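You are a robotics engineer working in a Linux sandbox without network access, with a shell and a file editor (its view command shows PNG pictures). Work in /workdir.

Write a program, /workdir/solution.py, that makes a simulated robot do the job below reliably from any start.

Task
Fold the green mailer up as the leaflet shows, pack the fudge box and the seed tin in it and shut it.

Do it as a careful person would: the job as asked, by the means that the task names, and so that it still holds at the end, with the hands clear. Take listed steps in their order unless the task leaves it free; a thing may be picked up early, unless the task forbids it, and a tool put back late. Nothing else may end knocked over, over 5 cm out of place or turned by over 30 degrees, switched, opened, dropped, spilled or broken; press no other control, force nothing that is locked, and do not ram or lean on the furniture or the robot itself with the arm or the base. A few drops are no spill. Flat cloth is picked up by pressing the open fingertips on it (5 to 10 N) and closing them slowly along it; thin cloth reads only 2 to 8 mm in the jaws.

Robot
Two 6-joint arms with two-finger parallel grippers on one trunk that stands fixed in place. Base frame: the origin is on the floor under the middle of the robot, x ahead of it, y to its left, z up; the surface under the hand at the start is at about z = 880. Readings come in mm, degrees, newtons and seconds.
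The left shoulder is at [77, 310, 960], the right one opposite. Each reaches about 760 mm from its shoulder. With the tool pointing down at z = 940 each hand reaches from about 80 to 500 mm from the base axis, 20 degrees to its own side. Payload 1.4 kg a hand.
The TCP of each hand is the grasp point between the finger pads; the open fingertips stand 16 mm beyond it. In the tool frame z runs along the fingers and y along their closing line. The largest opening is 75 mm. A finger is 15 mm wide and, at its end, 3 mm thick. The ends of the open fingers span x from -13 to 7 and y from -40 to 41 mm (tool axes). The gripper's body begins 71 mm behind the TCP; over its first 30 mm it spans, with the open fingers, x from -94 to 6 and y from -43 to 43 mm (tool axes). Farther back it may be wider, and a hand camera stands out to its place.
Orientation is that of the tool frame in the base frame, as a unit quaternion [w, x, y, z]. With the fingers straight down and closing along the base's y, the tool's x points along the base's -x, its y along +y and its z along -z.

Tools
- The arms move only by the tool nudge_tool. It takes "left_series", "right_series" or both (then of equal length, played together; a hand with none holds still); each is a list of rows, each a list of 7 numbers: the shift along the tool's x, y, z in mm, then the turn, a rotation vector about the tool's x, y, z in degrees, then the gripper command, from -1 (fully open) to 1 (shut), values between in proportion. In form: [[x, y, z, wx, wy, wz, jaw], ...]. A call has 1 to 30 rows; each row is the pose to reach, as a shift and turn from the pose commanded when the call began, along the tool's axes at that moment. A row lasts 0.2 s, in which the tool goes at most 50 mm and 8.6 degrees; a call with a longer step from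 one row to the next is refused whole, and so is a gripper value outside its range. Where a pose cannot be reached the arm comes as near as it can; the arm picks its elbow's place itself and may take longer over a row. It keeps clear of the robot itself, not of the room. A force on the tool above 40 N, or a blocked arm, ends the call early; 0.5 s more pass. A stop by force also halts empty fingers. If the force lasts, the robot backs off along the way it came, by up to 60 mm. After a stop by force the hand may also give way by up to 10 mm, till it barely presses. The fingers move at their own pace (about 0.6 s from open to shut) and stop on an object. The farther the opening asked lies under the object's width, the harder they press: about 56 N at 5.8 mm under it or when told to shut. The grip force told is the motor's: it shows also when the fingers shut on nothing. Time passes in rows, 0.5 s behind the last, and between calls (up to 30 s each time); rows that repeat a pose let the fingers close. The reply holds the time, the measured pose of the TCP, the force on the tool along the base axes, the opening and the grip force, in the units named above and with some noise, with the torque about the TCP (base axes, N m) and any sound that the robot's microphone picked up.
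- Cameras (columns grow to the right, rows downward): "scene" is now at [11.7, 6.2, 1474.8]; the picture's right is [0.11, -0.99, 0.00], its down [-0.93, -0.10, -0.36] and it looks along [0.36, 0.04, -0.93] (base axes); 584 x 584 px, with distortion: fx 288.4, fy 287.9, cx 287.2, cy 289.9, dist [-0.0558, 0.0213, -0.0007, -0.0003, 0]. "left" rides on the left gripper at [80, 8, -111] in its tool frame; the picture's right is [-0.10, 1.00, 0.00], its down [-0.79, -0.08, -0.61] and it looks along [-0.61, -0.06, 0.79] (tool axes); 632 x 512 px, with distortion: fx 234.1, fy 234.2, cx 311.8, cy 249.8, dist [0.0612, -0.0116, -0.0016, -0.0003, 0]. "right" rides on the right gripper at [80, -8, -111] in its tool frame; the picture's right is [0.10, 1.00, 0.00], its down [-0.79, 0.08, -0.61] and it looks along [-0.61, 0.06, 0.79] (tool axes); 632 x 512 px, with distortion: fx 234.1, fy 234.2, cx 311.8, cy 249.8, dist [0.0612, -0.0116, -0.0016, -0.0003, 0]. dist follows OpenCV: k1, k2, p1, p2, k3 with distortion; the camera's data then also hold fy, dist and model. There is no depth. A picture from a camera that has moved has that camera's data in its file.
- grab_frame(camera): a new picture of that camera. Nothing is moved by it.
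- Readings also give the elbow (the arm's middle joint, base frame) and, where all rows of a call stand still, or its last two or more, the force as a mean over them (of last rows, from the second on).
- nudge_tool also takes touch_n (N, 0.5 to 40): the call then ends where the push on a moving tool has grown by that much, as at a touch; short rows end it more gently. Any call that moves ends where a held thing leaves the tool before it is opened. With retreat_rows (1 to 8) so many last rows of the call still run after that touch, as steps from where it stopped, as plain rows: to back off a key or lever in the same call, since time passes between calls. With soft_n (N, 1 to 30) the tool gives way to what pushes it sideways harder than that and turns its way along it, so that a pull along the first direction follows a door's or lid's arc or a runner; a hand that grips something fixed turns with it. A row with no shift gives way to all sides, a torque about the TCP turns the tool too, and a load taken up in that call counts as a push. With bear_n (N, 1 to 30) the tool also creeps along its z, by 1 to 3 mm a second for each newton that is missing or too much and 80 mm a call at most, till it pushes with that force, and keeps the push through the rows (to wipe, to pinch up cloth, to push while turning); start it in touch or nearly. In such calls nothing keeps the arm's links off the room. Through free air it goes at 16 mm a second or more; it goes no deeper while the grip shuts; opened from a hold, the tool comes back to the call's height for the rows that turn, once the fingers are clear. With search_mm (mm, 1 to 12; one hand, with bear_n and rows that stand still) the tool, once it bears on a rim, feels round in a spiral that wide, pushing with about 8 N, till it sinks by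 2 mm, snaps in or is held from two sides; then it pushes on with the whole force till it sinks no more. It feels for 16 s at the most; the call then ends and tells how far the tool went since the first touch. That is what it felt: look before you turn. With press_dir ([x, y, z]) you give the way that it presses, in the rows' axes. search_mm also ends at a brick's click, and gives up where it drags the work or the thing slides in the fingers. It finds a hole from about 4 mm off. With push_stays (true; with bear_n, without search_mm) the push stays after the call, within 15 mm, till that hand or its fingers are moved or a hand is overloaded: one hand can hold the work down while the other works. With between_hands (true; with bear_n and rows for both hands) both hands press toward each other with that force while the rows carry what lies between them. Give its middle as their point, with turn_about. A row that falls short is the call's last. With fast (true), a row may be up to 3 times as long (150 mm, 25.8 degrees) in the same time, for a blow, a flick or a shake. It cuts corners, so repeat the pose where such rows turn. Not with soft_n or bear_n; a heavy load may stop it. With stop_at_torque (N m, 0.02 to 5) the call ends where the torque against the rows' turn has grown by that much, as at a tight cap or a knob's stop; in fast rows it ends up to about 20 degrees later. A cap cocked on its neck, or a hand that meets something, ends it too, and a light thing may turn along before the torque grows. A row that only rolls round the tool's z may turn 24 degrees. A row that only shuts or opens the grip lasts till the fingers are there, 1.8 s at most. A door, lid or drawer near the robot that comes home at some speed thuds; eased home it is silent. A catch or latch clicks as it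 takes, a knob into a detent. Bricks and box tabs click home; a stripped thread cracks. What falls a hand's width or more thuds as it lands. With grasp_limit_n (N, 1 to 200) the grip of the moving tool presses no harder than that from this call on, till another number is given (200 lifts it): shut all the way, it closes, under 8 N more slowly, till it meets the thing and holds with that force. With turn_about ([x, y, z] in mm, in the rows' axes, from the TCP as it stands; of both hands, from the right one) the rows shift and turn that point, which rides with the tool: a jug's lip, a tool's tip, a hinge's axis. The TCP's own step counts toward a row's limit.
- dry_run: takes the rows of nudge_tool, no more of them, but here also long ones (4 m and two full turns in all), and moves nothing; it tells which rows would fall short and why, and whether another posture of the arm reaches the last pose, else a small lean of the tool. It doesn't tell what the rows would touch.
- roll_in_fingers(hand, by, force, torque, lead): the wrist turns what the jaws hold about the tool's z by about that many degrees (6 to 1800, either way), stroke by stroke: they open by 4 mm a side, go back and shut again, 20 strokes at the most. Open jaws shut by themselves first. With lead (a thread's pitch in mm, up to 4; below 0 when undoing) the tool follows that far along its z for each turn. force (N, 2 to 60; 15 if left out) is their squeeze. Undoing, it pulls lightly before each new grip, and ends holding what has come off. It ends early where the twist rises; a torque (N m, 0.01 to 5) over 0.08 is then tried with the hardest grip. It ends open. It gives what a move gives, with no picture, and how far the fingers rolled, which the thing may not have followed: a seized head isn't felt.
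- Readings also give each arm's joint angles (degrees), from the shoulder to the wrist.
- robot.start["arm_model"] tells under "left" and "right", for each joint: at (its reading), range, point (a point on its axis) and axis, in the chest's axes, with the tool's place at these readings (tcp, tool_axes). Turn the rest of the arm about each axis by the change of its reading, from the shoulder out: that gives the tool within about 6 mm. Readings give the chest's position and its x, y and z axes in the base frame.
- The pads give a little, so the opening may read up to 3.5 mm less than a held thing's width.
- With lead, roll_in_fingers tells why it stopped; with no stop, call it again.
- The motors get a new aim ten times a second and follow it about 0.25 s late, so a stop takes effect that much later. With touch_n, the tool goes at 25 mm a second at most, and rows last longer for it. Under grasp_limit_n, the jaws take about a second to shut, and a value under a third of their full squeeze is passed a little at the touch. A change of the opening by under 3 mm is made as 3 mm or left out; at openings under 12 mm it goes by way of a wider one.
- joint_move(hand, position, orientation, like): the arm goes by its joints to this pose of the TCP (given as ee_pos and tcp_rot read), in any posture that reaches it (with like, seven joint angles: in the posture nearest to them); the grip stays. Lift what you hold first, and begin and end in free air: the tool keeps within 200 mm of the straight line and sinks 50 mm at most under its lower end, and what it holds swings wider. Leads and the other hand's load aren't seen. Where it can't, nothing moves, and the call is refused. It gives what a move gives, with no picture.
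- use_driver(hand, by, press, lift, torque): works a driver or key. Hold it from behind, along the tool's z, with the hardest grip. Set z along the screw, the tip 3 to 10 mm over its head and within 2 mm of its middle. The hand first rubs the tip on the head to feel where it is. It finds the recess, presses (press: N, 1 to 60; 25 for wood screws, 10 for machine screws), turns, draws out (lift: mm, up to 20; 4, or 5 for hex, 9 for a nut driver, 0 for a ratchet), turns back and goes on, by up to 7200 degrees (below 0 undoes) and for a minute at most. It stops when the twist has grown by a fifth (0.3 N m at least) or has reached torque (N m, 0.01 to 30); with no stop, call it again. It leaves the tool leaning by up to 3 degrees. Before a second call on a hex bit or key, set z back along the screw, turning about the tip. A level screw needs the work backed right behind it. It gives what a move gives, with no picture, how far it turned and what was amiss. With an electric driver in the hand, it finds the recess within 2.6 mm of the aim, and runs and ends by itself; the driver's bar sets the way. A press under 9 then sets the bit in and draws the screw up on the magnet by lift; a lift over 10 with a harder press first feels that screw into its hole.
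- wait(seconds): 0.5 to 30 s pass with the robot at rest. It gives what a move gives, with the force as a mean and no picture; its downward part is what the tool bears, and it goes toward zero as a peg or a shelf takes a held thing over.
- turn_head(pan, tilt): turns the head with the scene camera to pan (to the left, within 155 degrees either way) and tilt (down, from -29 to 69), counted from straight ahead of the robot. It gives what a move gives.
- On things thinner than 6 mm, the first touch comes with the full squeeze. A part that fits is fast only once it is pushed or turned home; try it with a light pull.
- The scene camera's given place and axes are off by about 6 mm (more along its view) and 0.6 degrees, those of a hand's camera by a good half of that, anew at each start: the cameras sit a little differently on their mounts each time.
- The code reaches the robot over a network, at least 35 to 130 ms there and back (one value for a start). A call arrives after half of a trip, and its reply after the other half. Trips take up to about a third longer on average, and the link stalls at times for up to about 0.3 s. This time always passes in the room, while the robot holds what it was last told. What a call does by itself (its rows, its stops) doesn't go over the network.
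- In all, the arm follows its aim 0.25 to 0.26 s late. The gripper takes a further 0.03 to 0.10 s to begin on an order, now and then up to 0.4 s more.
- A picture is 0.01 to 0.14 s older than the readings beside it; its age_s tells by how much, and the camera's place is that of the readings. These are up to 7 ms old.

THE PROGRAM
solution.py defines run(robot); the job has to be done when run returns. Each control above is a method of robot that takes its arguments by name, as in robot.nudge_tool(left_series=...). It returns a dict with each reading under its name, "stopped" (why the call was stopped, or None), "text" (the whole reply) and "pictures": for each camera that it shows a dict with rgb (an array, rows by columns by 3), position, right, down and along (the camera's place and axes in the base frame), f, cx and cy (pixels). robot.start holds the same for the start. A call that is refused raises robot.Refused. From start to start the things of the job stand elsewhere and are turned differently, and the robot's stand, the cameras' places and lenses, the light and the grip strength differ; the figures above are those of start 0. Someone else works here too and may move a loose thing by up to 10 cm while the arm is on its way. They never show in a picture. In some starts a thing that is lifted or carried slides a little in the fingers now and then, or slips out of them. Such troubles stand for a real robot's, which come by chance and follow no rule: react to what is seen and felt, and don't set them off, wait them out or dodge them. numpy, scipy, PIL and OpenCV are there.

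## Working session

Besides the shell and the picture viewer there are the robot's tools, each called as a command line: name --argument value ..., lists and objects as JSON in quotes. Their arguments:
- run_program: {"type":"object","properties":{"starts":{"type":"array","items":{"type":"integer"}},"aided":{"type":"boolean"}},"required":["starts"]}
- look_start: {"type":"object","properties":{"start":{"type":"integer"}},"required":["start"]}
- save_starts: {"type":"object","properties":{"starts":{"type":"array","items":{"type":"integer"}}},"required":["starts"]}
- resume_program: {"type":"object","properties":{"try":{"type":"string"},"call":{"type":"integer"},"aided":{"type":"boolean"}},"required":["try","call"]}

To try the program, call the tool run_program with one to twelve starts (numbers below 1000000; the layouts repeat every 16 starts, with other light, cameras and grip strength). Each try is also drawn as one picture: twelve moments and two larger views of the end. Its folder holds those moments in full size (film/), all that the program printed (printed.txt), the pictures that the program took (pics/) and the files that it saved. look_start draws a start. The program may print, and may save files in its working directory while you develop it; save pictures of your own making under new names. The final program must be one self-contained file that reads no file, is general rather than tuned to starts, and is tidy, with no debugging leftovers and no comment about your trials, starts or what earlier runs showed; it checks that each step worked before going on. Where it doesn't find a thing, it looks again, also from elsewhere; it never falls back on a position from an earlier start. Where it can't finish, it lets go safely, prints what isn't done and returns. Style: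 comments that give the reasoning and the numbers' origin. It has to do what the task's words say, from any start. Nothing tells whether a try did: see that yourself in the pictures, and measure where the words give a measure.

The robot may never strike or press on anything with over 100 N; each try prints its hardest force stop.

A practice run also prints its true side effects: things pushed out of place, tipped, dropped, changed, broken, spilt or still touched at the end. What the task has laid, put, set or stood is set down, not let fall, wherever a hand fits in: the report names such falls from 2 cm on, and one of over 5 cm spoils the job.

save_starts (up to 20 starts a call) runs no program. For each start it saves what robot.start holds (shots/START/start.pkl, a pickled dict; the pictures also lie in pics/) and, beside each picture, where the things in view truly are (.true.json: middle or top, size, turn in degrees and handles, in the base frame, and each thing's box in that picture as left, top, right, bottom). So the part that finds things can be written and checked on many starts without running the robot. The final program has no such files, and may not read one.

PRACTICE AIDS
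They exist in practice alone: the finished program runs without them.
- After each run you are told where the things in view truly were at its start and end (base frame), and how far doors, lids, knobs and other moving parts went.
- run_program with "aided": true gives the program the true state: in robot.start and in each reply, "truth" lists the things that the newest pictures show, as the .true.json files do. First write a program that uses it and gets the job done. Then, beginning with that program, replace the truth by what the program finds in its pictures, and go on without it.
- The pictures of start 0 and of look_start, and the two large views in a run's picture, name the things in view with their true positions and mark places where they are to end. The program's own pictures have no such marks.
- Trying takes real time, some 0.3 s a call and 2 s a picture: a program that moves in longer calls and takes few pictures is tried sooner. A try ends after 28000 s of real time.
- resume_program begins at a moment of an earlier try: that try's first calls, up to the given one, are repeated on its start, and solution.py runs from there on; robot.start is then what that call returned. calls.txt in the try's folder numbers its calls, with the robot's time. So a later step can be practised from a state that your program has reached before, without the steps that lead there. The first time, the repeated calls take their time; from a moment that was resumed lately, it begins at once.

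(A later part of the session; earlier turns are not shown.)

```bash
cd /workdir/src; cat f_job*
```

```text
# --------------------------------------------------------------------------------------- job

class Packer(Body):
    """The job. Every step begins and ends with both hands free."""

    def __init__(self, robot):
        super().__init__(robot)
        # The folds as last seen, and as they spring back to if the action in hand fails. self.box
        # has them as they should be by now.
        self.seen, self.sprung = {}, {}
        self.table = None
        self.goods = {}  # where each was seen last
        self.clicked = set()  # the arms on whose side the tabs were heard to go home

    # ----------------------------------------------------------------------- looking and checking

    def aim(self, *arguments, **options):
        return self.box.aim(*arguments, **options)

    def fold(self, name):
        return self.box.folds.get(name, 0)

    def expect(self, folds):
        self.box = self.box.bent(folds)

    def look(self):
        views = [self.view()] + [self.view(arm) for arm in self.arms]
        guesses = [self.box.folds, self.seen, {**self.box.folds, **self.sprung}]
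        if 12 < self.fold('back') < 45:  # then the lid about balances the rest and may tip it up
            guesses.append({**self.box.folds, 'base': self.fold('back')})
        guesses = [folds for k, folds in enumerate(guesses) if folds not in guesses[:k]]
        self.box = track(views, self.box, guesses)
        self.seen = self.box.folds

    def approach(self, stand_offs):
        """Travel to aims near the mailer (by arm, as functions, since the mailer may be moved
        meanwhile) and look, until the hands stand where they should."""
        for _ in range(3):
            for arm, aim in stand_offs.items():
                self.travel(arm, aim())
            self.look()
            if all(apart(arm.aim.pose, aim().pose)[0] < 15 for arm, aim in stand_offs.items()):
                return
        raise Trouble('the mailer does not lie still')

    def park(self, arm):
        """Out of the scene camera's way, beside the table's middle."""
        spot = [300, 480, 970] if arm is self.left else [270, -380, 980]
        self.travel(arm, Aim(pose(turn(V, 180), spot), OPEN))

    def watch(self, arm):
        """Point the hand at the mailer from its side, where the camera sees walls and lid edge-on.
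        Of the postures that do so, the nearest one is best."""
        site = Box(level(*self.box.pose[:3, 3], -90), {})
        postures = [leaning(*lean, azimuth) for lean in ((58, 0), (58, 30), (45, 30))
                    for azimuth in (0, -40, 190)]
        aims = [site.aim(arm, (0, 30, 50) - 235 * axes[:, 2], axes, OPEN) for axes in postures]
        roll = arm.solve(arm.aim.pose)[0][5]
        aims.sort(key=lambda aim: abs(arm.solve(aim.pose)[0][5] - roll) // 60)
        self.travel(arm, self.choose(aims, lambda aim: [{arm: aim}]))

    def stand_back(self):
        for arm in self.arms:
            self.watch(arm)
        self.look()
        self.sprung = {}

    def step(self, what, action, done):
        """Do an action, stand back and look, and repeat it if it has not worked."""
        for _ in range(7):
            if done():
                return
            try:
                action()
            except (Trouble, self.robot.Refused) as trouble:
                print(f'{what}: {trouble}')
                # Both stop pushing first, or the one would shove the mailer once the other is off.
                self.move({arm: [arm.aim.withdrawn(0)] for arm in self.arms})
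                for arm in self.arms:
                    self.release(arm)
            self.stand_back()
        if not done():
            raise Trouble('it did not work in seven goes')

    # ------------------------------------------------------------------------------- getting ready

    def find_blank(self):
        """The flat blank by the scene camera as it is read. If need be, the head is turned and
        the left arm, which may hide it, is swung back."""
        for pan in (None, 10, 50, -30):
            if pan is not None:
                self.travel(self.left, Aim(level(-60, 500, 1000, 120) @ about(0 * Z, V, 180), OPEN))
                self.robot.turn_head(pan=pan, tilt=65)
            view = self.picture('scene')
            score, rough = search_box(view, self.box, 400, np.arange(-180, 180, 5), cell=8)
            if score > 0.5:  # an even green patch would score 0.3
                return view, search_box(view, rough, 20, np.arange(-4, 5), cell=3)[1]
        raise Trouble('the mailer is not to be seen')

    def viewpoints(self, arm, seed):
        """Five postures like those of the work, as unlike each other as can be, from which the
        hand's camera sees a good part of the blank past the fingers."""
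        rng = np.random.default_rng(seed)
        site, cloud = Box(level(*self.box.pose[:3, 3], -90), {}), self.box.cloud()
        aims = []
        for _ in range(400):
            aim = site.aim(arm, rng.uniform([-40, -90, 75], [200, 90, 150]),
                           leaning(*rng.uniform([0, -15, -200], [60, 40, 20])), OPEN)
            x, y, z = apply(inv(aim.pose @ arm.mount), cloud).T
            visible = (np.abs(x) < 1.25 * z) & (y > -z) & (y < 0.4 * np.abs(x) - 0.1 * z)
            if visible.mean() > 0.45 and self.ease({arm: aim}) > 20:
                aims.append(aim)
        if len(aims) < 5:
            raise Trouble(f'the mailer lies out of reach of the {arm.name} hand')
        angles = np.array([arm.solve(aim.pose)[0] for aim in aims])
        angles /= angles.std(0)
        chosen = [np.linalg.norm(angles - angles.mean(0), axis=1).argmin()]
        while len(chosen) < 5:
            chosen.append(np.linalg.norm(angles[:, None] - angles[chosen], axis=2).min(1).argmax())
        return [aims[k] for k in sorted(chosen, key=lambda k: angles[k, 5])]

    def get_ready(self):
        """Calibrate arms and cameras on the flat blank, which must lie still meanwhile."""
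        for arm in self.arms:
            self.park(arm)
        _, blank = self.find_blank()
        for go in range(4):
            self.box, shots = blank, {arm: [] for arm in self.arms}
            for arm, aims in [(arm, self.viewpoints(arm, go)) for arm in self.arms]:
                for aim in aims:
                    self.travel(arm, aim)
                    shots[arm].append(self.picture(arm.name))
                self.park(arm)
            scene, blank = self.find_blank()
            if (apart(blank.pose, self.box.pose) < [6, 2.5]).all():
                self.box = calibrate(shots, blank)
                if self.box:
                    break
        else:
            self.box = blank
            raise Trouble('the hand cameras get no good look at the mailer')
        for arm in self.arms:
            arm.aim = Aim(arm.true_pose(arm.command), OPEN)
        read = scene.pose
        fit_box([scene], self.box, (0, 0, 0), {}, (6, 0.6), (14, 10, 6, 4, 3, 3))
        self.scene_error = inv(read) @ scene.pose
        self.table = Table(scene, self.box)
        # Later the raised lid may hide them from the scene camera.
        self.goods = {name: self.spot(scene, name, MIDDLE, 380) for name in GOODS}

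    # ---------------------------------------------------------------------------- moving the mailer

    def pinch(self, arm, grip):
        """Close the open jaws on card; empty they would read 0, on one layer they read 2."""
        self.move({arm: [grip.opened(arm.aim.gap), grip.opened(0)]}, step=25, hold=2)
        if self.width(arm) < 0.8:
            raise Trouble(f'the {arm.name} hand has missed the card')

    def feel_table(self, arm, aim):
        """How far below an aim the fingertip meets the table. It is felt for in small steps,
        because along its fingers the arm is stiff (up to 8 N per mm)."""
        felt = []
        for drop in range(-4, 17, 2):
            self.move({arm: [aim.moved(shift(-drop * Z))]})
            felt.append(np.array([self.lag(arm)[2], self.upward_force(arm)]))
            lag, force = felt[-1] - np.min(felt, axis=0)
            if lag > 1.8 or force > 6:
                return drop - max(lag, 2)
        raise Trouble(f'the {arm.name} hand does not meet the table')

    def free_way(self, x, y, yaw=-90):
        """Poses through which the mailer can be slid, without meeting anything or leaving the
        table, to as near x, y as can be, with the lid pointing away from the robot."""
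        start = self.box.pose
        cloud = Box(np.eye(4), self.box.folds).cloud()
        cloud = cloud[cloud[:, 2] < 50]  # the rest passes over the goods
        handle = shift([75, -68, 0])  # where it is held

        def room(at):
            return self.table.room(apply(at, cloud))

        def passable(way):
            return all(room(between(A @ handle, B @ handle, share) @ inv(handle)) >= needed
                       for A, B in zip([start] + way, way) for share in np.arange(0.1, 1.05, 0.1))

        needed = min(room(start) - 2, 4)
        changes = np.array([*product(range(-50, 51, 10), range(-40, 141, 10), range(-20, 21, 5))])
        # A mm toward or away from the robot, or a degree, costs more reach than a mm sideways.
        for dx, dy, angle in sorted(changes, key=lambda d: np.linalg.norm(d * [2.5, 1, 12])):
            # Farther to the left, the left hand reaches the lid better if that points left too.
            site = level(x + dx, y + dy, start[2, 3], yaw + angle + dy / 8)
            sideways_first = pose(site[:3, :3], [start[0, 3], *site[1:3, 3]])
            for way in ([site], [sideways_first, site]):
                if room(site) > 9 and passable(way):
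                    return way
        raise Trouble('there is no room on the table')

    def push_blank(self):
        """Nearer than x = 220 the shoulder plate keeps the hands from the blank's front edge. So
        push the side that is farther out by its edge, till that half of the front is clear."""
        def shortfall(arm):
            return 226 - apply(self.box.pose, (-85 * arm.side, -131, 0))[0]

        def at_edge(posture, travel, drop=0, force=0):
            return self.aim(arm, (205, travel - 68, 2 - drop), leaning(*posture), 0, force * V)

        arm = min(self.arms, key=shortfall)
        for _ in range(4):
            if shortfall(arm) < 7:
                return
            # At these leans the wrist stands over the fingertip, which slides without jamming.
            how = self.choose([(14, 0, 180), (-14, 0, 0), (0, -14, 90)],
                              lambda how: [{arm: at_edge(how, -9, -45)}])
            self.approach({arm: lambda: at_edge(how, -9, -45)})
            drop = self.feel_table(arm, at_edge(how, -9))
            self.move({arm: [at_edge(how, -9, drop - 3), at_edge(how, -9, drop - 1.2)]}, hold=1)
            # The blank turns as it goes, so the front moves only 0.6 times as far as the finger.
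            travel = min(shortfall(arm) / 0.6, 45)
            self.move({arm: [at_edge(how, travel, drop - 1.2, 1.5)]}, step=8, hold=1)
            self.move({arm: [at_edge(how, travel - 12, -5), at_edge(how, travel - 12, -45)]})
            self.look()

    def hold_front(self, arms, way=()):
        """Pinch the front wall with the first of the arms that can, slide the mailer through the
        poses of a way and hold it down. Returns the aim of that grip."""
        def grip(box, arm, u, lean, azimuth):
            # An ear that is folded in takes up the corner.
            point = (min(u, 62) if self.ears_in(arm) else u, -68, 30)
            return box.aim(arm, apply(folded('base', box.folds), point), leaning(lean, 3, azimuth))

        boxes = [Box(at, {}) for at in way]
        how = self.choose(product(arms, (75, 35), (28, 40, 15), (180, 0)),
                          lambda how: [{how[0]: grip(box, *how)} for box in [self.box] + boxes])
        arm = how[0]
        self.approach({arm: lambda: grip(self.box, *how).withdrawn(66).opened(40)})
        self.pinch(arm, grip(self.box, *how))
        self.expect({'base': 0})
        if way:
            self.box = Box(way[-1], self.box.folds)
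            self.move({arm: [grip(box, *how).moved(shift(2 * Z)) for box in boxes]},
                      step=16, swing=5)
        self.move({arm: [grip(self.box, *how).pressing(-6 * Z)]})
        return grip(self.box, *how)

    def slide(self, x, y, near_enough=(35, 10)):
        """Bring the mailer to a workplace, unless it lies near enough (mm, degrees) already."""
        way = self.free_way(x, y)
        if (apart(self.box.pose, way[-1]) > near_enough).any():
            self.hold_front(self.arms[::-1], way)
            # Opened less, a finger would rub on the wall as that springs back, and lift it.
            self.release(min(self.arms, key=self.width), 56)
            self.expect({'base': self.seen.get('base', 0)})

    def slide_tray(self, left_by=0, near_enough=(30, 7)):
        """Bring the tray left_by mm from its place midway between the arms. With the lid in the
        way of a grip, it is slid between the open fingers of both hands."""
        def at_wall(box, arm, posture, off=0, force=0):
            # The fingers stand on their lower corners, 5 mm from the middle of their tips.
            return box.aim(arm, (113 + off, 0, 42), leaning(*posture), OPEN, -force * U)

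        way = self.free_way(372, 40 + left_by, left_by / 8 - 90)
        if (apart(self.box.pose, way[-1]) < near_enough).all():
            return
        boxes = [Box(at, self.box.folds) for at in way]
        how = {arm: self.choose(product((35, 25, 50), (0, -20), (180, 0)), lambda posture: [
            {arm: at_wall(box, arm, posture)} for box in [self.box] + boxes]) for arm in self.arms}
        self.approach({arm: lambda arm=arm: at_wall(self.box, arm, how[arm], 25).withdrawn(25)
                       for arm in self.arms})
        self.move({arm: [at_wall(self.box, arm, how[arm], *push) for push in ((12, 0), (0, 6))]
                   for arm in self.arms}, step=10)
        self.box = boxes[-1]
        for box in boxes:
            self.move({arm: [at_wall(box, arm, how[arm], 0, 6)] for arm in self.arms},
                      step=12, swing=4, hold=1)
        self.move({arm: [at_wall(self.box, arm, how[arm], off) for off in (0, 25)]
                   for arm in self.arms}, step=12)
        self.stand_back()

    def tilted(self, arm, grip, roll, pitch):
        """A grip turned so that it rolls the mailer over the base's edge on this hand's side.
        The weight hangs behind a grip on the front wall; pitch bends that wall to bear it."""
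        motion = (about([-108 * arm.side, 0, 0], V, -roll * arm.side)
                  @ about([0, -66.5, 1.5], U, pitch))
        return grip.moved(shift(Z) @ self.box.pose @ motion @ inv(self.box.pose))

    def push(self, arm, name, folds, point, axes, force=0):
        """The aim of shut fingers behind a point of a panel, with the creases at these angles."""
        frame = folded(name, {**self.box.folds, **folds})
< truncated lines 289-615 >
... / 2,
                         yaw_of(place))

        good = find_good(view, name, at_height(near, BOARD), half)
        if good is not None:
            around = apply(good, np.insert(SQUARE * GOODS[name][:2] * [0.3, 0.9], 2, -10, axis=1))
            columns, rows = view.project(around).T
            if map_coordinates(view.wood(good[:3, 3]), [rows, columns], order=0).all():
                return find_good(view, name, at_height(good, 0), 20)
        return good

    def find(self, name):
        """Look for a good with the scene camera: with the arms aside, and with the head turned."""
        for pan in (None, -30, 30, 0):
            if pan is not None:
                for arm in self.arms:
                    self.park(arm)
                self.robot.turn_head(pan=pan, tilt=65)
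            good = self.spot(self.view(), name, MIDDLE, 380)
            if good is not None:
                return good
        raise Trouble(f'the {name} is not to be seen')

    def pack(self, name, u, squeeze):
        """Take a good by its long sides and set it down u mm to the right of the base's middle.
        There the hand must lean 28 degrees away from the open lid. If it cannot take the good at
        that slant, the good touches down with one end and swivels level in the light grip."""
        def grip(arm, slant, angle):
            foot = good @ level(0, 0, -GOODS[name][2] / 2, angle)
            return Box(foot, {}).aim(arm, (0, 0, 4), leaning(0, slant, -90), OPEN)

        def stances(how):
            aim = grip(*how)
            return [{how[0]: aim.withdrawn(*off)} for off in ((0, 0), (0, 45), (55, 30))]

        def best_grip():
            while sites:
                self.slide_tray(sites[0], (25, 5))
                clear = [how for how in product(self.arms[::-1], (28, 40, 14, 0), (90, -90))
                         if all(self.clear_of_mailer(how[0], s[how[0]]) for s in stances(how))]
                with suppress(Trouble):
                    return self.choose(clear, stances)
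                sites.pop(0)
            raise Trouble(f'the {name} lies out of reach')

        def place():
            return self.aim(arm, (-arm.side * u, 6, CARD + 4), leaning(0, max(how[1], 28), -90))

        def holds():
            return self.width(arm) > GOODS[name][1] - 7

        def check_grip():
            if not holds():
                raise Trouble(f'the {name} is not in the hand')

        def set_down(aim, above):
            self.move({arm: [aim.withdrawn(0, above), aim.withdrawn(0, 15), aim]}, hold=1)
            self.move({arm: [aim.opened(63)] * 2}, grasp_limit_n=200)
            self.move({arm: [aim.opened(63).withdrawn(20, 55)]}, step=30)

        # The tray stands well away from the goods, but so that the right hand reaches into it.
        sites = [60, 95]
        good = self.find(name) if self.goods[name] is None else self.goods[name]
        for _ in range(5):
            how = best_grip()
            arm = how[0]
            if arm is self.left:
                self.park(self.right)
            self.travel(arm, grip(*how).withdrawn(55, 30))
            before, good = good, self.spot(self.view(arm), name, good, 120)
            if good is None:
                self.park(arm)
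                good = self.find(name)
            if (apart(before, good) < [15, 20]).all():
                break
        else:
            raise Trouble(f'the {name} does not lie still')
        self.goods[name] = good
        self.travel(arm, grip(*how).withdrawn(0, 45))
        self.move({arm: [grip(*how)]}, step=15, hold=1)
        if self.lag(arm)[2] > 9:
            raise Trouble(f'a finger has come down on the {name}')
        taken = arm.aim.opened(0)
        self.move({arm: [taken]}, grasp_limit_n=squeeze)
        check_grip()
        load = [(x, 0, 12 - x * sind(how[1]), 32) for x in (-30, 0, 30)]
        try:
            self.move({arm: [taken.withdrawn(0, 35)]}, step=15)
            check_grip()
            self.travel(arm, place().withdrawn(0, 100), load)
            check_grip()
            self.look()
            set_down(place(), 90)
        finally:
            if arm.aim.gap == 0 and holds():  # something went wrong on the way: put it back
                self.travel(arm, taken.withdrawn(0, 35), load)
                set_down(taken, 30)

    def is_packed(self, name):
        """Whether the scene camera shows the good on the base, clear of walls and wings."""
        near = self.box.pose @ shift((CARD + GOODS[name][2] / 2) * Z)
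        good = find_good(self.view(), name, near, 60, light=0.6)  # the lid shades it
        if good is None:
            return False
        corners = np.insert(SQUARE * GOODS[name][:2] / 2, 2, 0, axis=1)
        return bool((np.abs(apply(inv(near) @ good, corners)[:, :2]) < [88, 72]).all())

    # ---------------------------------------------------------------------------------------- lid

    def on_panel(self, name, folds, u, v, inside=0):
        """A point of the blank, inside mm off the middle of the card, with these folds changed."""
        return apply(folded(name, {**self.box.folds, **folds}), (u, v, CARD / 2 + inside))

    def take_flap(self):
        """The left hand holds the lid by the tuck flap."""
        def grip():
            tilt = self.fold('back') + self.fold('lid') + self.fold('flap') - 90
            return self.aim(self.left, self.on_panel('flap', {}, 60, 286.5),
                            turn(U, tilt) @ leaning(50, 0, 0))

        self.approach({self.left: lambda: grip().withdrawn(60).opened(50)})
        self.pinch(self.left, grip())

    def fold_flap(self):
        """One left finger pushes the flap over, till the other comes down behind the lid and the
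        jaws can squeeze the two together. The right hand, which holds the lid, bears the push.
        So as to twist that grip little, the finger pushes high up and near the middle."""
        left, right, held = self.left, self.right, self.right.aim

        def jaws(angle, gap=58, force=0, radius=48):
            tilt = turn(U, self.fold('back') + self.fold('lid') - 90)
            axes = tilt @ leaning(65, 10, 180)
            # The finger's lower corner, which does the pushing, is 6 mm under its middle.
            finger = self.on_panel('flap', {'flap': angle}, 18, 261.5 + radius, -3) + 6 * Z
            return self.aim(left, finger - gap / 2 * axes[:, 1], axes, gap,
                            -force * (turn(U, angle) @ tilt)[:, 1])

        self.travel(left, jaws(-28, radius=100))
        self.expect({'flap': 65})
        self.move({left: [jaws(-28)]})
        # The flap goes no further than 115 degrees.
        for angle, gap in ((8, 58), (32, 58), (55, 58), (90, 58), (108, 54), (120, 45)):
            push = jaws(angle, gap, 5)
            bracing = held.pressing(-push.force * [1, 1, 0] * (angle < 90))
            self.move({left: [push], right: [bracing]})
            if self.lag(left)[2] > 15:
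                raise Trouble('the flap does not give way')
        self.move({left: [left.aim]}, hold=5)
        self.move({left: [jaws(105, 62), jaws(80, 62), jaws(55, 62), jaws(40, 62, radius=85)]})

    def fork(self, arm, u, inside, gap=62, lid=None):
        """The aim of jaws that reach over the lid's edge from the side."""
        lid = self.fold('lid') if lid is None else lid
        posture = (75, 0, 180) if arm is self.right else (55, 0, 0)
        return self.aim(arm, self.on_panel('lid', {'lid': lid}, u, 193.5, inside),
                        turn(U, self.fold('back') + lid - 90) @ leaning(*posture), gap)

    def take_wing(self, arm):
        """The open jaws come from behind the wing and slide over the lid's edge, which wedges the
        wing in; shut, they press it flat against the lid."""
        self.approach({arm: lambda: self.fork(arm, 180, -48)})
        self.expect({arm.name + ' wing': 170})
        self.move({arm: [self.fork(arm, *at) for at in ((140, -48), (130, -10), (100, 8))]},
                  step=18)
        self.move({arm: [self.fork(arm, 68, 8)]}, step=12)
        self.move({arm: [self.fork(arm, 68, 2, 0)]}, hold=3)

    def leave_wing(self, arm):
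        """Pressed flat for some seconds, the wing springs back to about 100 degrees."""
        self.expect({arm.name + ' wing': 100})
        self.move({arm: [self.fork(arm, *at) for at in [(68, 2)] * 3 + [(110, 8), (160, 0)]]},
                  step=16)

    def fold_lid_edges(self):
        left, right = self.left, self.right

        def holding(lid):
            return self.fork(right, 68, 2, 0, lid)

        self.slide_tray(0, (20, 4))
        self.take_flap()
        self.take_wing(right)
        self.release(left)
        # Seen edge-on and against the leaflet, the held lid is misjudged by up to 7 degrees.
        upright = {name: self.fold(name) for name in ('back', 'lid')}
        self.take_wing(left)
        self.expect(upright)
        self.move({left: [left.aim]}, hold=15)
        self.leave_wing(left)
        self.fold_flap()
        # A push on the upright lid would only slide the mailer. Held as it is now, the lid can be
        # swung forward, and then keeps a slant on which a finger can bear down.
        most = self.choose((55, 50, 45, 40), lambda lid: [{right: holding(lid)}], 0, 1)
        rest = 0.6 * most - 6
        self.move({right: [holding(lid) for lid in np.linspace(self.fold('lid'), most, 7)[1:]]},
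                  hold=6)
        self.move({right: [holding(lid) for lid in np.linspace(most, rest, 4)[1:]]})
        self.expect({'lid': rest})
        self.leave_wing(right)

    def lid_edges_in(self):
        return (min(self.fold('left wing'), self.fold('right wing')) > 86 and self.fold('flap') > 48
                and self.fold('lid') > 12)

    def shut(self):
        """The flap has to be bent past square to get in behind the front wall. So the left hand
        draws the lid half down, takes the corner of lid and flap between its jaws and squeezes it
        while it guides the flap in; a right finger keeps the mailer from sliding away."""
        left, right = self.left, self.right

        def jaws(pitch):
            return turn(U, pitch) @ leaning(27, 0, 180)

        def on_lid(lid, pitch, depth=40, gap=54, force=0):
            """The far finger on the lid, depth mm from its corner."""
            off = 1.5 + depth * sind(max(pitch - lid, 0))
            point = self.on_panel('lid', {'lid': lid}, 0, 261.5 - depth, -off)
            return self.aim(left, point + gap / 2 * jaws(pitch)[:, 1], jaws(pitch), gap, -force * Z)

        def drawing(lid):
            # The pad rubs down the lid as it goes, which holds the light mailer on the table. But
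            # the flap's edge would jam on the near finger unless that has risen past it by then.
            return on_lid(lid, np.interp(lid, [16, 36], [20, -5]),
                          np.interp(lid, [8, 40, 50], [5, 10, 18]), OPEN)

        def check_way():
            # When all goes well, the hand stays within 7 mm of its aim.
            if np.linalg.norm(self.lag(left)) > 12:
                raise Trouble('the lid has jammed')

        def astride(lid, flap, force=0):
            back = self.on_panel('lid', {'lid': lid}, 0, 221.5, -1.5)
            front = self.on_panel('flap', {'lid': lid, 'flap': flap}, 0, 301.5, -1.5)
            return self.aim(left, (back + front) / 2, jaws(lid + flap / 2 - 90),
                            np.linalg.norm(back - front), force * V)

        def backstop(force=0, off=0):
            return self.aim(right, (25, 71 + off, 42), leaning(50, -15, -80), 0, -force * V)

        self.slide_tray()
        start = min(self.fold('lid'), 45) - 7
        self.approach({left: lambda: drawing(start).withdrawn(65),
                       right: lambda: backstop(off=24).withdrawn(45)})
        self.expect({'lid': 90, 'flap': 90})
        self.sprung = {'lid': 42, 'flap': 68}
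        self.move({left: [drawing(start)], right: [backstop(off=13), backstop()]})
        self.move({left: [drawing(lid) for lid in np.linspace(start, 50, 7)[1:]]}, step=8, hold=1)
        check_way()
        self.move({left: [astride(56, 66)]}, step=12)
        for force, *way in ((2, (52, 85)), (4, (55, 97), (57, 109)), (4, (66, 109)),
                            (3, (73, 108))):
            check_way()
            self.move({left: [astride(*angles, force) for angles in way], right: [backstop(force)]},
                      step=12, hold=1)
        self.move({left: [on_lid(74, 25), on_lid(77, 10), on_lid(84, 0), on_lid(90, -8, force=3),
                          on_lid(91, -8, force=10)]}, step=8, hold=6)
        self.move({left: [on_lid(90, -8).withdrawn(0, up) for up in (0, 8, 25, 60)],
                   right: [backstop(off=20), backstop(off=24).withdrawn(45)]}, step=12)

    def let_go(self):
        """Open both hands and take them away, as far as that can still be done."""
        for action, arm in product((self.release, self.park), self.arms):
            try:
                action(arm)
            except (Trouble, self.robot.Refused) as trouble:
                print(f'The {arm.name} hand stays where it is: {trouble}.')

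    def steps(self):
        """What is to be done, how, and what shows that it is done."""
        return [
            ('raise the front wall', self.raise_front, lambda: self.fold('front') > 78),
            # At first the finger would lift the base, so that is held. Then the lid sweeps over the
            # base, and holding the side panel next to it is enough.
            ('lift the lid', lambda: self.raise_back(45, 76, 0), lambda: self.fold('back') > 25),
            ('raise the back wall', lambda: self.raise_back(178, 136, 20),
             lambda: self.fold('back') > 57),
            ('fold the left ears in', self.fold_left_ears, lambda: self.ears_in(self.left)),
            ('fold the right ears in', self.fold_right_ears, lambda: self.ears_in(self.right)),
            ('lock the right side', self.lock_right_side, lambda: self.side_locked(self.right)),
            ('lock the left side', self.lock_left_side, lambda: self.side_locked(self.left)),
            # 9 N carry the light carton and leave it whole; the tin bears more.
            ('pack the fudge box', lambda: self.pack('fudge box', -34, 9),
             lambda: self.is_packed('fudge box')),
            ('pack the seed tin', lambda: self.pack('seed tin', 38, 16),
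             lambda: self.is_packed('seed tin')),
            ('fold wings and flap in', self.fold_lid_edges, self.lid_edges_in),
            ('shut the lid', self.shut, lambda: self.fold('lid') > 86 and self.fold('flap') > 80)]


def run(robot):
    packer = Packer(robot)
    steps = packer.steps()
    try:
        packer.get_ready()
        while steps:
            packer.step(*steps[0])
            steps.pop(0)
    except (Trouble, robot.Refused) as trouble:
        print(f'Stopped: {trouble}. Not done: {"; ".join(step[0] for step in steps)}.')
        packer.let_go()
```

```bash
cd /workdir/src; sed -n 285,620p f_job.py
```

```text
    def push(self, arm, name, folds, point, axes, force=0):
        """The aim of shut fingers behind a point of a panel, with the creases at these angles."""
        frame = folded(name, {**self.box.folds, **folds})
        return self.aim(arm, apply(frame, (*point, CARD / 2 - 7)), axes, 0, force * frame[:3, 2])

    # ---------------------------------------------------------------------------- front and back

    def on_one_finger(self, arm, point, side, gap, posture, pitch, force):
        """The aim that stands the near (side 1) or far (-1) finger on a point."""
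        lean, azimuth, yaw = posture
        jaws = turn(Z, yaw) @ turn(U, pitch)
        # The finger is 15 mm wide, so it stands on a corner when it leans.
        return self.aim(arm, point + side * gap / 2 * jaws[:, 1] + 7 * sind(lean) * Z,
                        jaws @ leaning(lean, 0, azimuth), gap, force)

    def raise_front(self):
        """No finger gets under flat card, but a pad pressed against the cut edge lifts it by
        friction. That is too weak for the front crease, 65 mm away, and enough for the back one,
        198 mm away. So the other hand holds the back wall down while all before it is lifted. The
        bend that stays keeps the edge in the air, and the finger takes it again, lower down. Now
        the holding hand steps over onto the base, and the front wall can be pushed over."""
        def on_arc(how, angle, force=10, off=0, drop=0, hinge=-66.5):
            arm, u, posture, pitch, _ = how
            # From 40 degrees on, the edge slides up the pad and the tip gets behind the wall.
            radius = np.interp(angle, [40, 80], [131 + hinge, 53])
            point = np.array([u, hinge - radius * cosd(angle) - off, radius * sind(angle) - drop])
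            toward = np.array([0, sind(max(angle, 90)), cosd(max(angle, 90))])
            # Yawed by 3 degrees, the finger meets the edge with its lowest corner. The jaws close
            # to keep off the other hand, but not so far that the wall could jam between them.
            return self.on_one_finger(
                arm, point, 1, np.interp(angle, [33, 68], [OPEN, 29]), (*posture, 3),
                np.interp(angle, [50, 150], [pitch, 25]), force * toward)

        def hold(how, pitch, gap=46, against=0):
            # Nearly in line with the push, or that would spin the blank round the holding finger.
            arm, u, *_, (lean, yaw) = how
            point = [40 - u, 86, CARD - 1.5] - gap * (pitch > 0) * turn(Z, yaw) @ V
            return self.on_one_finger(self.other(arm), point, np.sign(pitch), gap, (lean, 180, yaw),
                                      pitch, (0, -against, -22))

        def stances(how):
            pairs = [((36,), 8), ((68, 7), 3), ((155,), 3), ((0, 0, 8, 3), -12, 0, 2),
                     ((33, 10, 0, 0, 66.5), -5, 0)]
            return [{how[0]: on_arc(how, *at), self.other(how[0]): hold(how, *held)}
                    for at, *held in pairs]

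        def check_edge():
            # Without the card before it, the finger would run some 30 mm past its aim.
            if self.lag(arm) @ self.box.pose[:3, 1] > 23:
                raise Trouble('the finger has slipped off the edge')

        flat = self.fold('front') < 13
        if flat:
            self.push_blank()
        options = product((6, 14), [(28, 180), (40, 180), (14, 0)], (40, 85), self.arms[::-1],
                          product((40, 35, 44), (0, -10, 20)))
        how = self.choose([(arm, u, posture, pitch, held)
                           for pitch, posture, u, arm, held in options], stances, -8)
        arm, holder = how[0], self.other(how[0])
        stand, start = ((-5, 0), 0) if flat else ((8, 46), self.fold('front') - 10)
        # Bent by 35 degrees, the back crease keeps about 6, which hold the edge 20 mm up.
        top = 35 - np.clip(self.fold('back') - 5, 0, 10)
        self.approach({holder: lambda: hold(how, *stand).withdrawn(0, 45),
                       arm: lambda: on_arc(how, start, 0, off=8, drop=-45)})
        self.move({holder: [hold(how, *stand).withdrawn(0, 3), hold(how, *stand)]})
        # The card is 3 mm thick, so the finger must come along the table, which it feels for.
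        drop = self.feel_table(arm, on_arc(how, 0, 0, off=8)) if flat else 0
        self.move({arm: [on_arc(how, start, 0, 8, drop), on_arc(how, start, 0, -4, drop)]}, step=8)
        if flat:
            self.move({arm: [on_arc(how, 0, drop=drop + 0.5)], holder: [hold(how, *stand, 4)]},
                      step=12, hold=1)
            check_edge()
            # A corner under the shoulder beam (x < 160) cannot rise: both hands slide it out.
            nearest = self.box.cloud()[:, 0].min()
            if nearest < 162:
                self.box = self.box.slid(0, (175 - nearest) / self.box.pose[0, 1], 0)
                self.move({arm: [on_arc(how, 0, drop=drop)], holder: [hold(how, *stand)]}, step=5)
                raise Trouble('the blank lay too near and had to be slid out first')
            # Friction holds the pad up on the edge with some 6 N. Beyond that it is on the table.
            for depth in np.arange(2, 10, 1.5):
                if self.upward_force(arm) < 8:
                    self.move({arm: [on_arc(how, 0, drop=drop + depth)]})
            self.expect({'base': 8, 'back': 8})
            self.move({arm: [on_arc(how, angle, drop=drop, hinge=66.5)
                             for angle in (0.5, 1.5, *np.linspace(3, top, 11))]}, hold=6)
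            self.move({arm: [on_arc(how, *at, hinge=66.5) for at in ((22, 7), (12, 3), (10, 0, 9))]
                       + [on_arc(how, 3, 0, 8, drop), on_arc(how, 3, 0, -4, drop)]})
            self.move({arm: [on_arc(how, 3, drop=drop)]}, step=12)
            check_edge()
            self.move({holder: [hold(how, -12, gap, 2) for gap in (0, 15, 30, 46)]}, hold=1)
            self.move({holder: [hold(how, 8, against=2)]}, swing=5)
        # Folded far over, the wall presses its ears on the side panels, which bends them back.
        self.expect({'front': 85, 'left front ear': -16, 'right front ear': -16})
        if start < 38:
            self.move({arm: [on_arc(how, angle, np.interp(angle, [35, 55], [10, 7]), drop=drop)
                             for angle in np.arange(start + 3, 42, 5)]})
        self.move({arm: [on_arc(how, angle, np.interp(angle, [110, 155], [7, 11]))
                         for angle in np.linspace(max(start, 40), 140, 13)[1:]],
                   holder: [hold(how, 3)]}, step=14)
        # The push now runs along the stiff fingers, so the last degrees are taken one by one.
        for angle in (145, 150, 155):
            if self.upward_force(arm) < 17:
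                self.move({arm: [on_arc(how, angle, 11)]})
        self.move({arm: [arm.aim]}, hold=12)
        self.move({arm: [on_arc(how, angle, 0) for angle in (140, 120, 100, 85, 70)]
                   + [on_arc(how, 70, 0, drop=-40)]}, step=25)
        self.move({holder: [hold(how, 3).withdrawn(0, 50)]})

    def raise_back(self, held_at, top, hold):
        """The right hand presses on the mailer held_at mm from its middle, so that the bend in the
        back crease lifts the lid off the table. One left finger goes under it from the side, swings
        lid and back wall over to the angle top and stays there for hold rows."""
        left, right = self.left, self.right

        def under_lid(angle, force=1.5, u=90, lid=None):
            # The pad lies only 25 degrees off the lid, or it would wedge the wing up instead. The
            # hand rolls with the lid, which keeps the other finger off it.
            axes = (turn(Z, angle / 9 - 30) @ turn(V, -25) @ turn(U, 0.62 * angle)
                    @ np.column_stack([-V, Z, -U]))
            # The lid's own crease gives by about a tenth of the wall's angle.
            frame = folded('lid', {'back': angle, 'lid': angle / 10 if lid is None else lid})
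            point = apply(frame, (u, 222, -np.interp(angle, [0, 30], [-5, 3])))
            return self.aim(left, point + OPEN / 2 * axes[:, 1], axes, OPEN, force * frame[:3, 2])

        def press():
            # 24 N hold some 10 N sideways by friction.
            return self.aim(right, (held_at, -32, CARD + 2), leaning(30, 0, -110), 0, -24 * Z)

        self.slide(360, 130, (15, 5))
        start, rest = max(self.fold('back') - 12, self.fold('back') / 6), top / 2
        self.approach({right: lambda: press().withdrawn(0, 75),
                       left: lambda: under_lid(start, 0, 180).withdrawn(0, 35)})
        self.expect({'base': 0, 'back': rest, 'lid': 2, 'left wing': 15})
        self.move({right: [press().withdrawn(0, 4), press()]}, step=25)
        self.move({left: [under_lid(start, 0, 175), under_lid(start, 0)]
                   + [under_lid(angle) for angle in np.linspace(start, top, 9)[1:]]},
                  step=25, hold=hold)
        back = [under_lid(angle, 0, lid=2) for angle in np.linspace(top, rest - 10, 5)[1:]]
        self.move({left: back + [back[-1].withdrawn(90)]}, step=30)
        self.move({right: [press().withdrawn(0, 75)]}, step=30)

    # ------------------------------------------------------------------------------ ears and sides

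    def ears_in(self, arm):
        return min(self.fold(f'{arm.name} {wall} ear') for wall in ('back', 'front')) > 62

    def fold_ears(self, arm):
        """Sweep the two ears on this hand's side in to 165 degrees, which leaves about 85."""
        # The mailer lies nearer the left arm, so the wrists need different postures.
        postures = {self.left: [(30, 22, -15), (35, 0, -15)],
                    self.right: [(45, 25, 150), (40, 0, 195)]}[arm]
        back_axes, front_axes = (leaning(*posture) for posture in postures)
        self.approach({arm: lambda: self.aim(arm, (215, 30, 65), back_axes)})
        for wall, sign, axes in (('back', 1, back_axes), ('front', -1, front_axes)):
            def behind(angle, force=0, radius=50):
                name = f'right {wall} ear'
                return self.push(arm, name, {name: angle}, (105 + radius, 86 * sign), axes, force)

            start = min(self.fold(f'{arm.name} {wall} ear'), 0) - 16
            self.expect({f'{arm.name} {wall} ear': 85})
            self.move({arm: [behind(start, radius=88), behind(start)]
                       + [behind(angle, 1 + angle / 160) for angle in range(5, 166, 20)]},
                      step=45, swing=8, hold=7)
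            self.move({arm: [behind(angle) for angle in (135, 105, 75)]
                       + [self.aim(arm, (190, -20, 45), front_axes)]}, step=45, swing=8)

    def fold_left_ears(self):
        self.slide(375, 130, (60, 20))
        self.hold_front([self.right], self.free_way(390, 130))
        self.fold_ears(self.left)
        self.release(self.right)

    def fold_right_ears(self):
        self.slide(390, 130)
        self.hold_front([self.left])
        self.fold_ears(self.right)
        self.release(self.left)

    def at_side(self, arm, u, z, lean, gap=0, force=(0, 0)):
        """An aim in the cross-section of a side wall, with the jaws closing in that plane. The
        gripper's body points toward the lid, so it is tilted away from it."""
        return self.aim(arm, (u, -20, z), turn(V, lean) @ leaning(0, 18, -90), gap,
                        (force[0], 0, force[1]))

    def astride_side(self, arm, inner, outer, force=(0, 0)):
        """The same, given by the places (u, z) of the two fingertips."""
        du, dz = np.subtract(outer, inner)
        return self.at_side(arm, *np.add(inner, outer) / 2, np.degrees(np.arctan2(-dz, du)),
                            np.hypot(du, dz), force)

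    def raise_side(self, arm, grip, roll, pitch, height):
        """The other hand tips the mailer by its grip; a finger goes under the side at this height
        and stands it up, and the jaws take it between them."""
        holder = self.other(arm)
        names = [f'{arm.name} {name}' for name in SIDE]
        if self.fold(names[2]) > 40:
            # Rolled before but not locked, it stands like a hook, which the open jaws go round.
            self.approach({arm: lambda: self.astride_side(arm, (106, 96), (144, 32)).withdrawn(50)})
            self.move({arm: [self.astride_side(arm, (106, 96), (144, 32))]})
            self.expect({names[0]: 88})
        else:
            self.approach({arm: lambda: self.at_side(arm, 268, height + 35, 52)})
            self.move({arm: [self.at_side(arm, 265, height, 52)],
                       holder: [self.tilted(holder, grip, roll, pitch)]}, step=30, hold=1)
            self.move({arm: [self.at_side(arm, 222, height, 52)]})
            arc = [self.at_side(arm, 108.4 + 112 * cosd(angle) + 4 * sind(angle),
                                1.5 + 112 * sind(angle) - 4 * cosd(angle),
                                52 - max(angle - 70, 0) / 4, force=(-sind(angle), cosd(angle)))
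                   for angle in (12 + height / 3, 28, 42, 56, 70, 85, 98)]
            self.expect(dict(zip(names, (90, 28, 15))))
            self.sprung = dict(zip(names, (50, 10, 10)))
            self.move({arm: arc, holder: [self.tilted(holder, grip, 0, pitch).pressing(-8 * Z)]},
                      step=30)
        self.move({arm: [self.astride_side(arm, (73, 100), (118, 56), (-1.5, -1))],
                   holder: [self.tilted(holder, grip, 0, -pitch / 10).pressing(-5 * Z)]}, step=12)

    def roll_over(self, arm):
        """The outer finger backs the wall, the inner one rolls its top over the ears. Squeezed at
        its foot, the inner wall's tabs click into the slots of the base."""
        self.expect({f'{arm.name} {name}': angle for name, angle in (
            ('front ear', 90), ('back ear', 90), ('wall top', 81), ('inner wall', 99))})
        self.sprung = {f'{arm.name} {name}': angle for name, angle in zip(SIDE, (51, 35, 62))}
        if arm is self.right:
            self.sprung['back'] = 73
        self.expect({'front': 89.5, 'back': 89.5})
        self.move({arm: [self.astride_side(arm, (58, 76), (111, 43), (0, -2)),
                         self.astride_side(arm, (55, 58), (111, 33), (0, -2))]}, step=16)
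        self.move({arm: [self.astride_side(arm, (57, 38), (111, 22), (0, -1)),
                         self.astride_side(arm, (72, 17), (111, 13))]}, step=16)
        # When all goes well, the hand stays within 7 mm of its aim.
        if np.linalg.norm(self.lag(arm)) > 15:
            raise Trouble('the side does not roll over')
        clicks = self.clicks
        for go in range(4):
            self.move({arm: [self.at_side(arm, 99 + go, 10, -2, 30)]}, step=16, hold=1)
            self.move({arm: [self.at_side(arm, 102 + go, 10, 0)]}, hold=3)
            # Outer wall, ear and inner wall lie within 9.5 mm once the tabs are over their slots.
            if self.width(arm) < 12:
                # A light grip slides down the outer wall and takes the inner one along. The jaws
                # do not always ease off unless they open a little first.
                grip = self.at_side(arm, 105, 11, 0)
                rows = [grip.opened(13)] * 3 + [grip] * 6 if go else [grip] * 2
                self.move({arm: rows + [self.at_side(arm, 105, 9, 0, force=(0, -11))]},
                          step=6, hold=1, grasp_limit_n=7)
                self.move({arm: [self.at_side(arm, 105, z, 0, 30) for z in (8, 25)]},
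                          step=10, hold=1, grasp_limit_n=200)
            if self.clicks > clicks:
                self.clicked.add(arm)
                return
        raise Trouble('the tabs do not click')

    def side_locked(self, arm):
        """Locked, the three creases add up to 270 degrees; else they spring back to about 150."""
        angles = [self.fold(f'{arm.name} {name}') for name in SIDE]
        return arm in self.clicked and angles[0] > 80 and sum(angles) > 220

    def lock_right_side(self):
        """The back wall still leans out and holds its ear too high for the side to roll over it.
        So the left hand pulls it upright by the other ear."""
        left, right = self.left, self.right

        def on_ear(wall):
            folds = {'back': wall, 'right back ear': self.fold('left back ear')}
            frame = folded('right back ear', folds)  # aims are written for the right hand
            return self.aim(left, apply(frame, (149, 110.5, CARD / 2)),
                            frame[:3, :3] @ turn(Z, -38) @ turn(U, 90))

        self.slide(390, 130)
        self.raise_side(right, self.hold_front([left]), 11.5, 10, 30)
        # While the left hand changes its grip, only friction on the table holds the mailer against
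        # the side's spring. That takes some 4 N on the ears, which hold the hand 6 mm up.
        for _ in range(3):
            if self.lag(right)[2] < 6:
                self.move({right: [right.aim.moved(shift(-3 * Z))]})
        before = self.box.pose
        self.release(left)
        self.approach({left: lambda: on_ear(self.fold('back')).withdrawn(55).opened(35)})
        if apart(before, self.box.pose)[0] > 15:
            raise Trouble('the mailer has slid away')
        self.pinch(left, on_ear(self.fold('back')))
        # Past upright, the wall itself would be in the way of the side's top.
        self.move({left: [on_ear(86), on_ear(87).pressing(-6 * Z)]}, step=8, swing=5, hold=1)
        self.expect({'back': 87})
        self.look()
        self.roll_over(right)
        self.release(right)
        self.release(left, 35)

    def hold_right_side(self):
        right = self.right
        self.approach({right: lambda: self.at_side(right, 105, 25, 0, 40).withdrawn(65)})
        grip = self.at_side(right, 105, 25, 0)
        self.pinch(right, grip)
        self.move({right: [grip.pressing(-6 * Z)]})
        return grip

    def push_wing_back(self):
        """Lifting the lid has bent its left wing forward, where the rising side would catch it."""
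        def before_wing(wing, lid):
            point = self.on_panel('right wing', {'right wing': wing, 'lid': lid}, 138, 195, 7)
            return self.aim(self.left, point, turn(V, 52) @ leaning(0, 18, -90))

        self.approach({self.left: lambda: before_wing(45, 0).withdrawn(60)})
        self.expect({'left wing': -5, 'lid': -4})
        # The lid's crease gives nearly as much as the wing's.
        self.move({self.left: [before_wing(45, 0), before_wing(-32, -22)]}, hold=5)
        self.move({self.left: [before_wing(-8, -8), before_wing(-8, -8).withdrawn(70)]})

    def lock_left_side(self):
        self.slide(390, 130)
        grip = self.hold_right_side()
        if not self.ears_in(self.left):
            self.fold_ears(self.left)
        for _ in range(3):
            if self.fold('left wing') > 2:
                self.push_wing_back()
                self.watch(self.left)
                self.look()
        self.raise_side(self.left, grip, 8, 0, 6)
        self.look()
        self.roll_over(self.left)
        self.release(self.left)
        self.release(self.right)

    # -------------------------------------------------------------------------------------- goods

    def spot(self, view, name, near, half):
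        """A good as the view shows it. With wood all round, it lies not on the board but lower."""
        def at_height(place, board):
            return level(*place[:2, 3], self.box.pose[2, 3] + board + GOODS[name][2] / 2,
                         yaw_of(place))

        good = find_good(view, name, at_height(near, BOARD), half)
        if good is not None:
            around = apply(good, np.insert(SQUARE * GOODS[name][:2] * [0.3, 0.9], 2, -10, axis=1))
```

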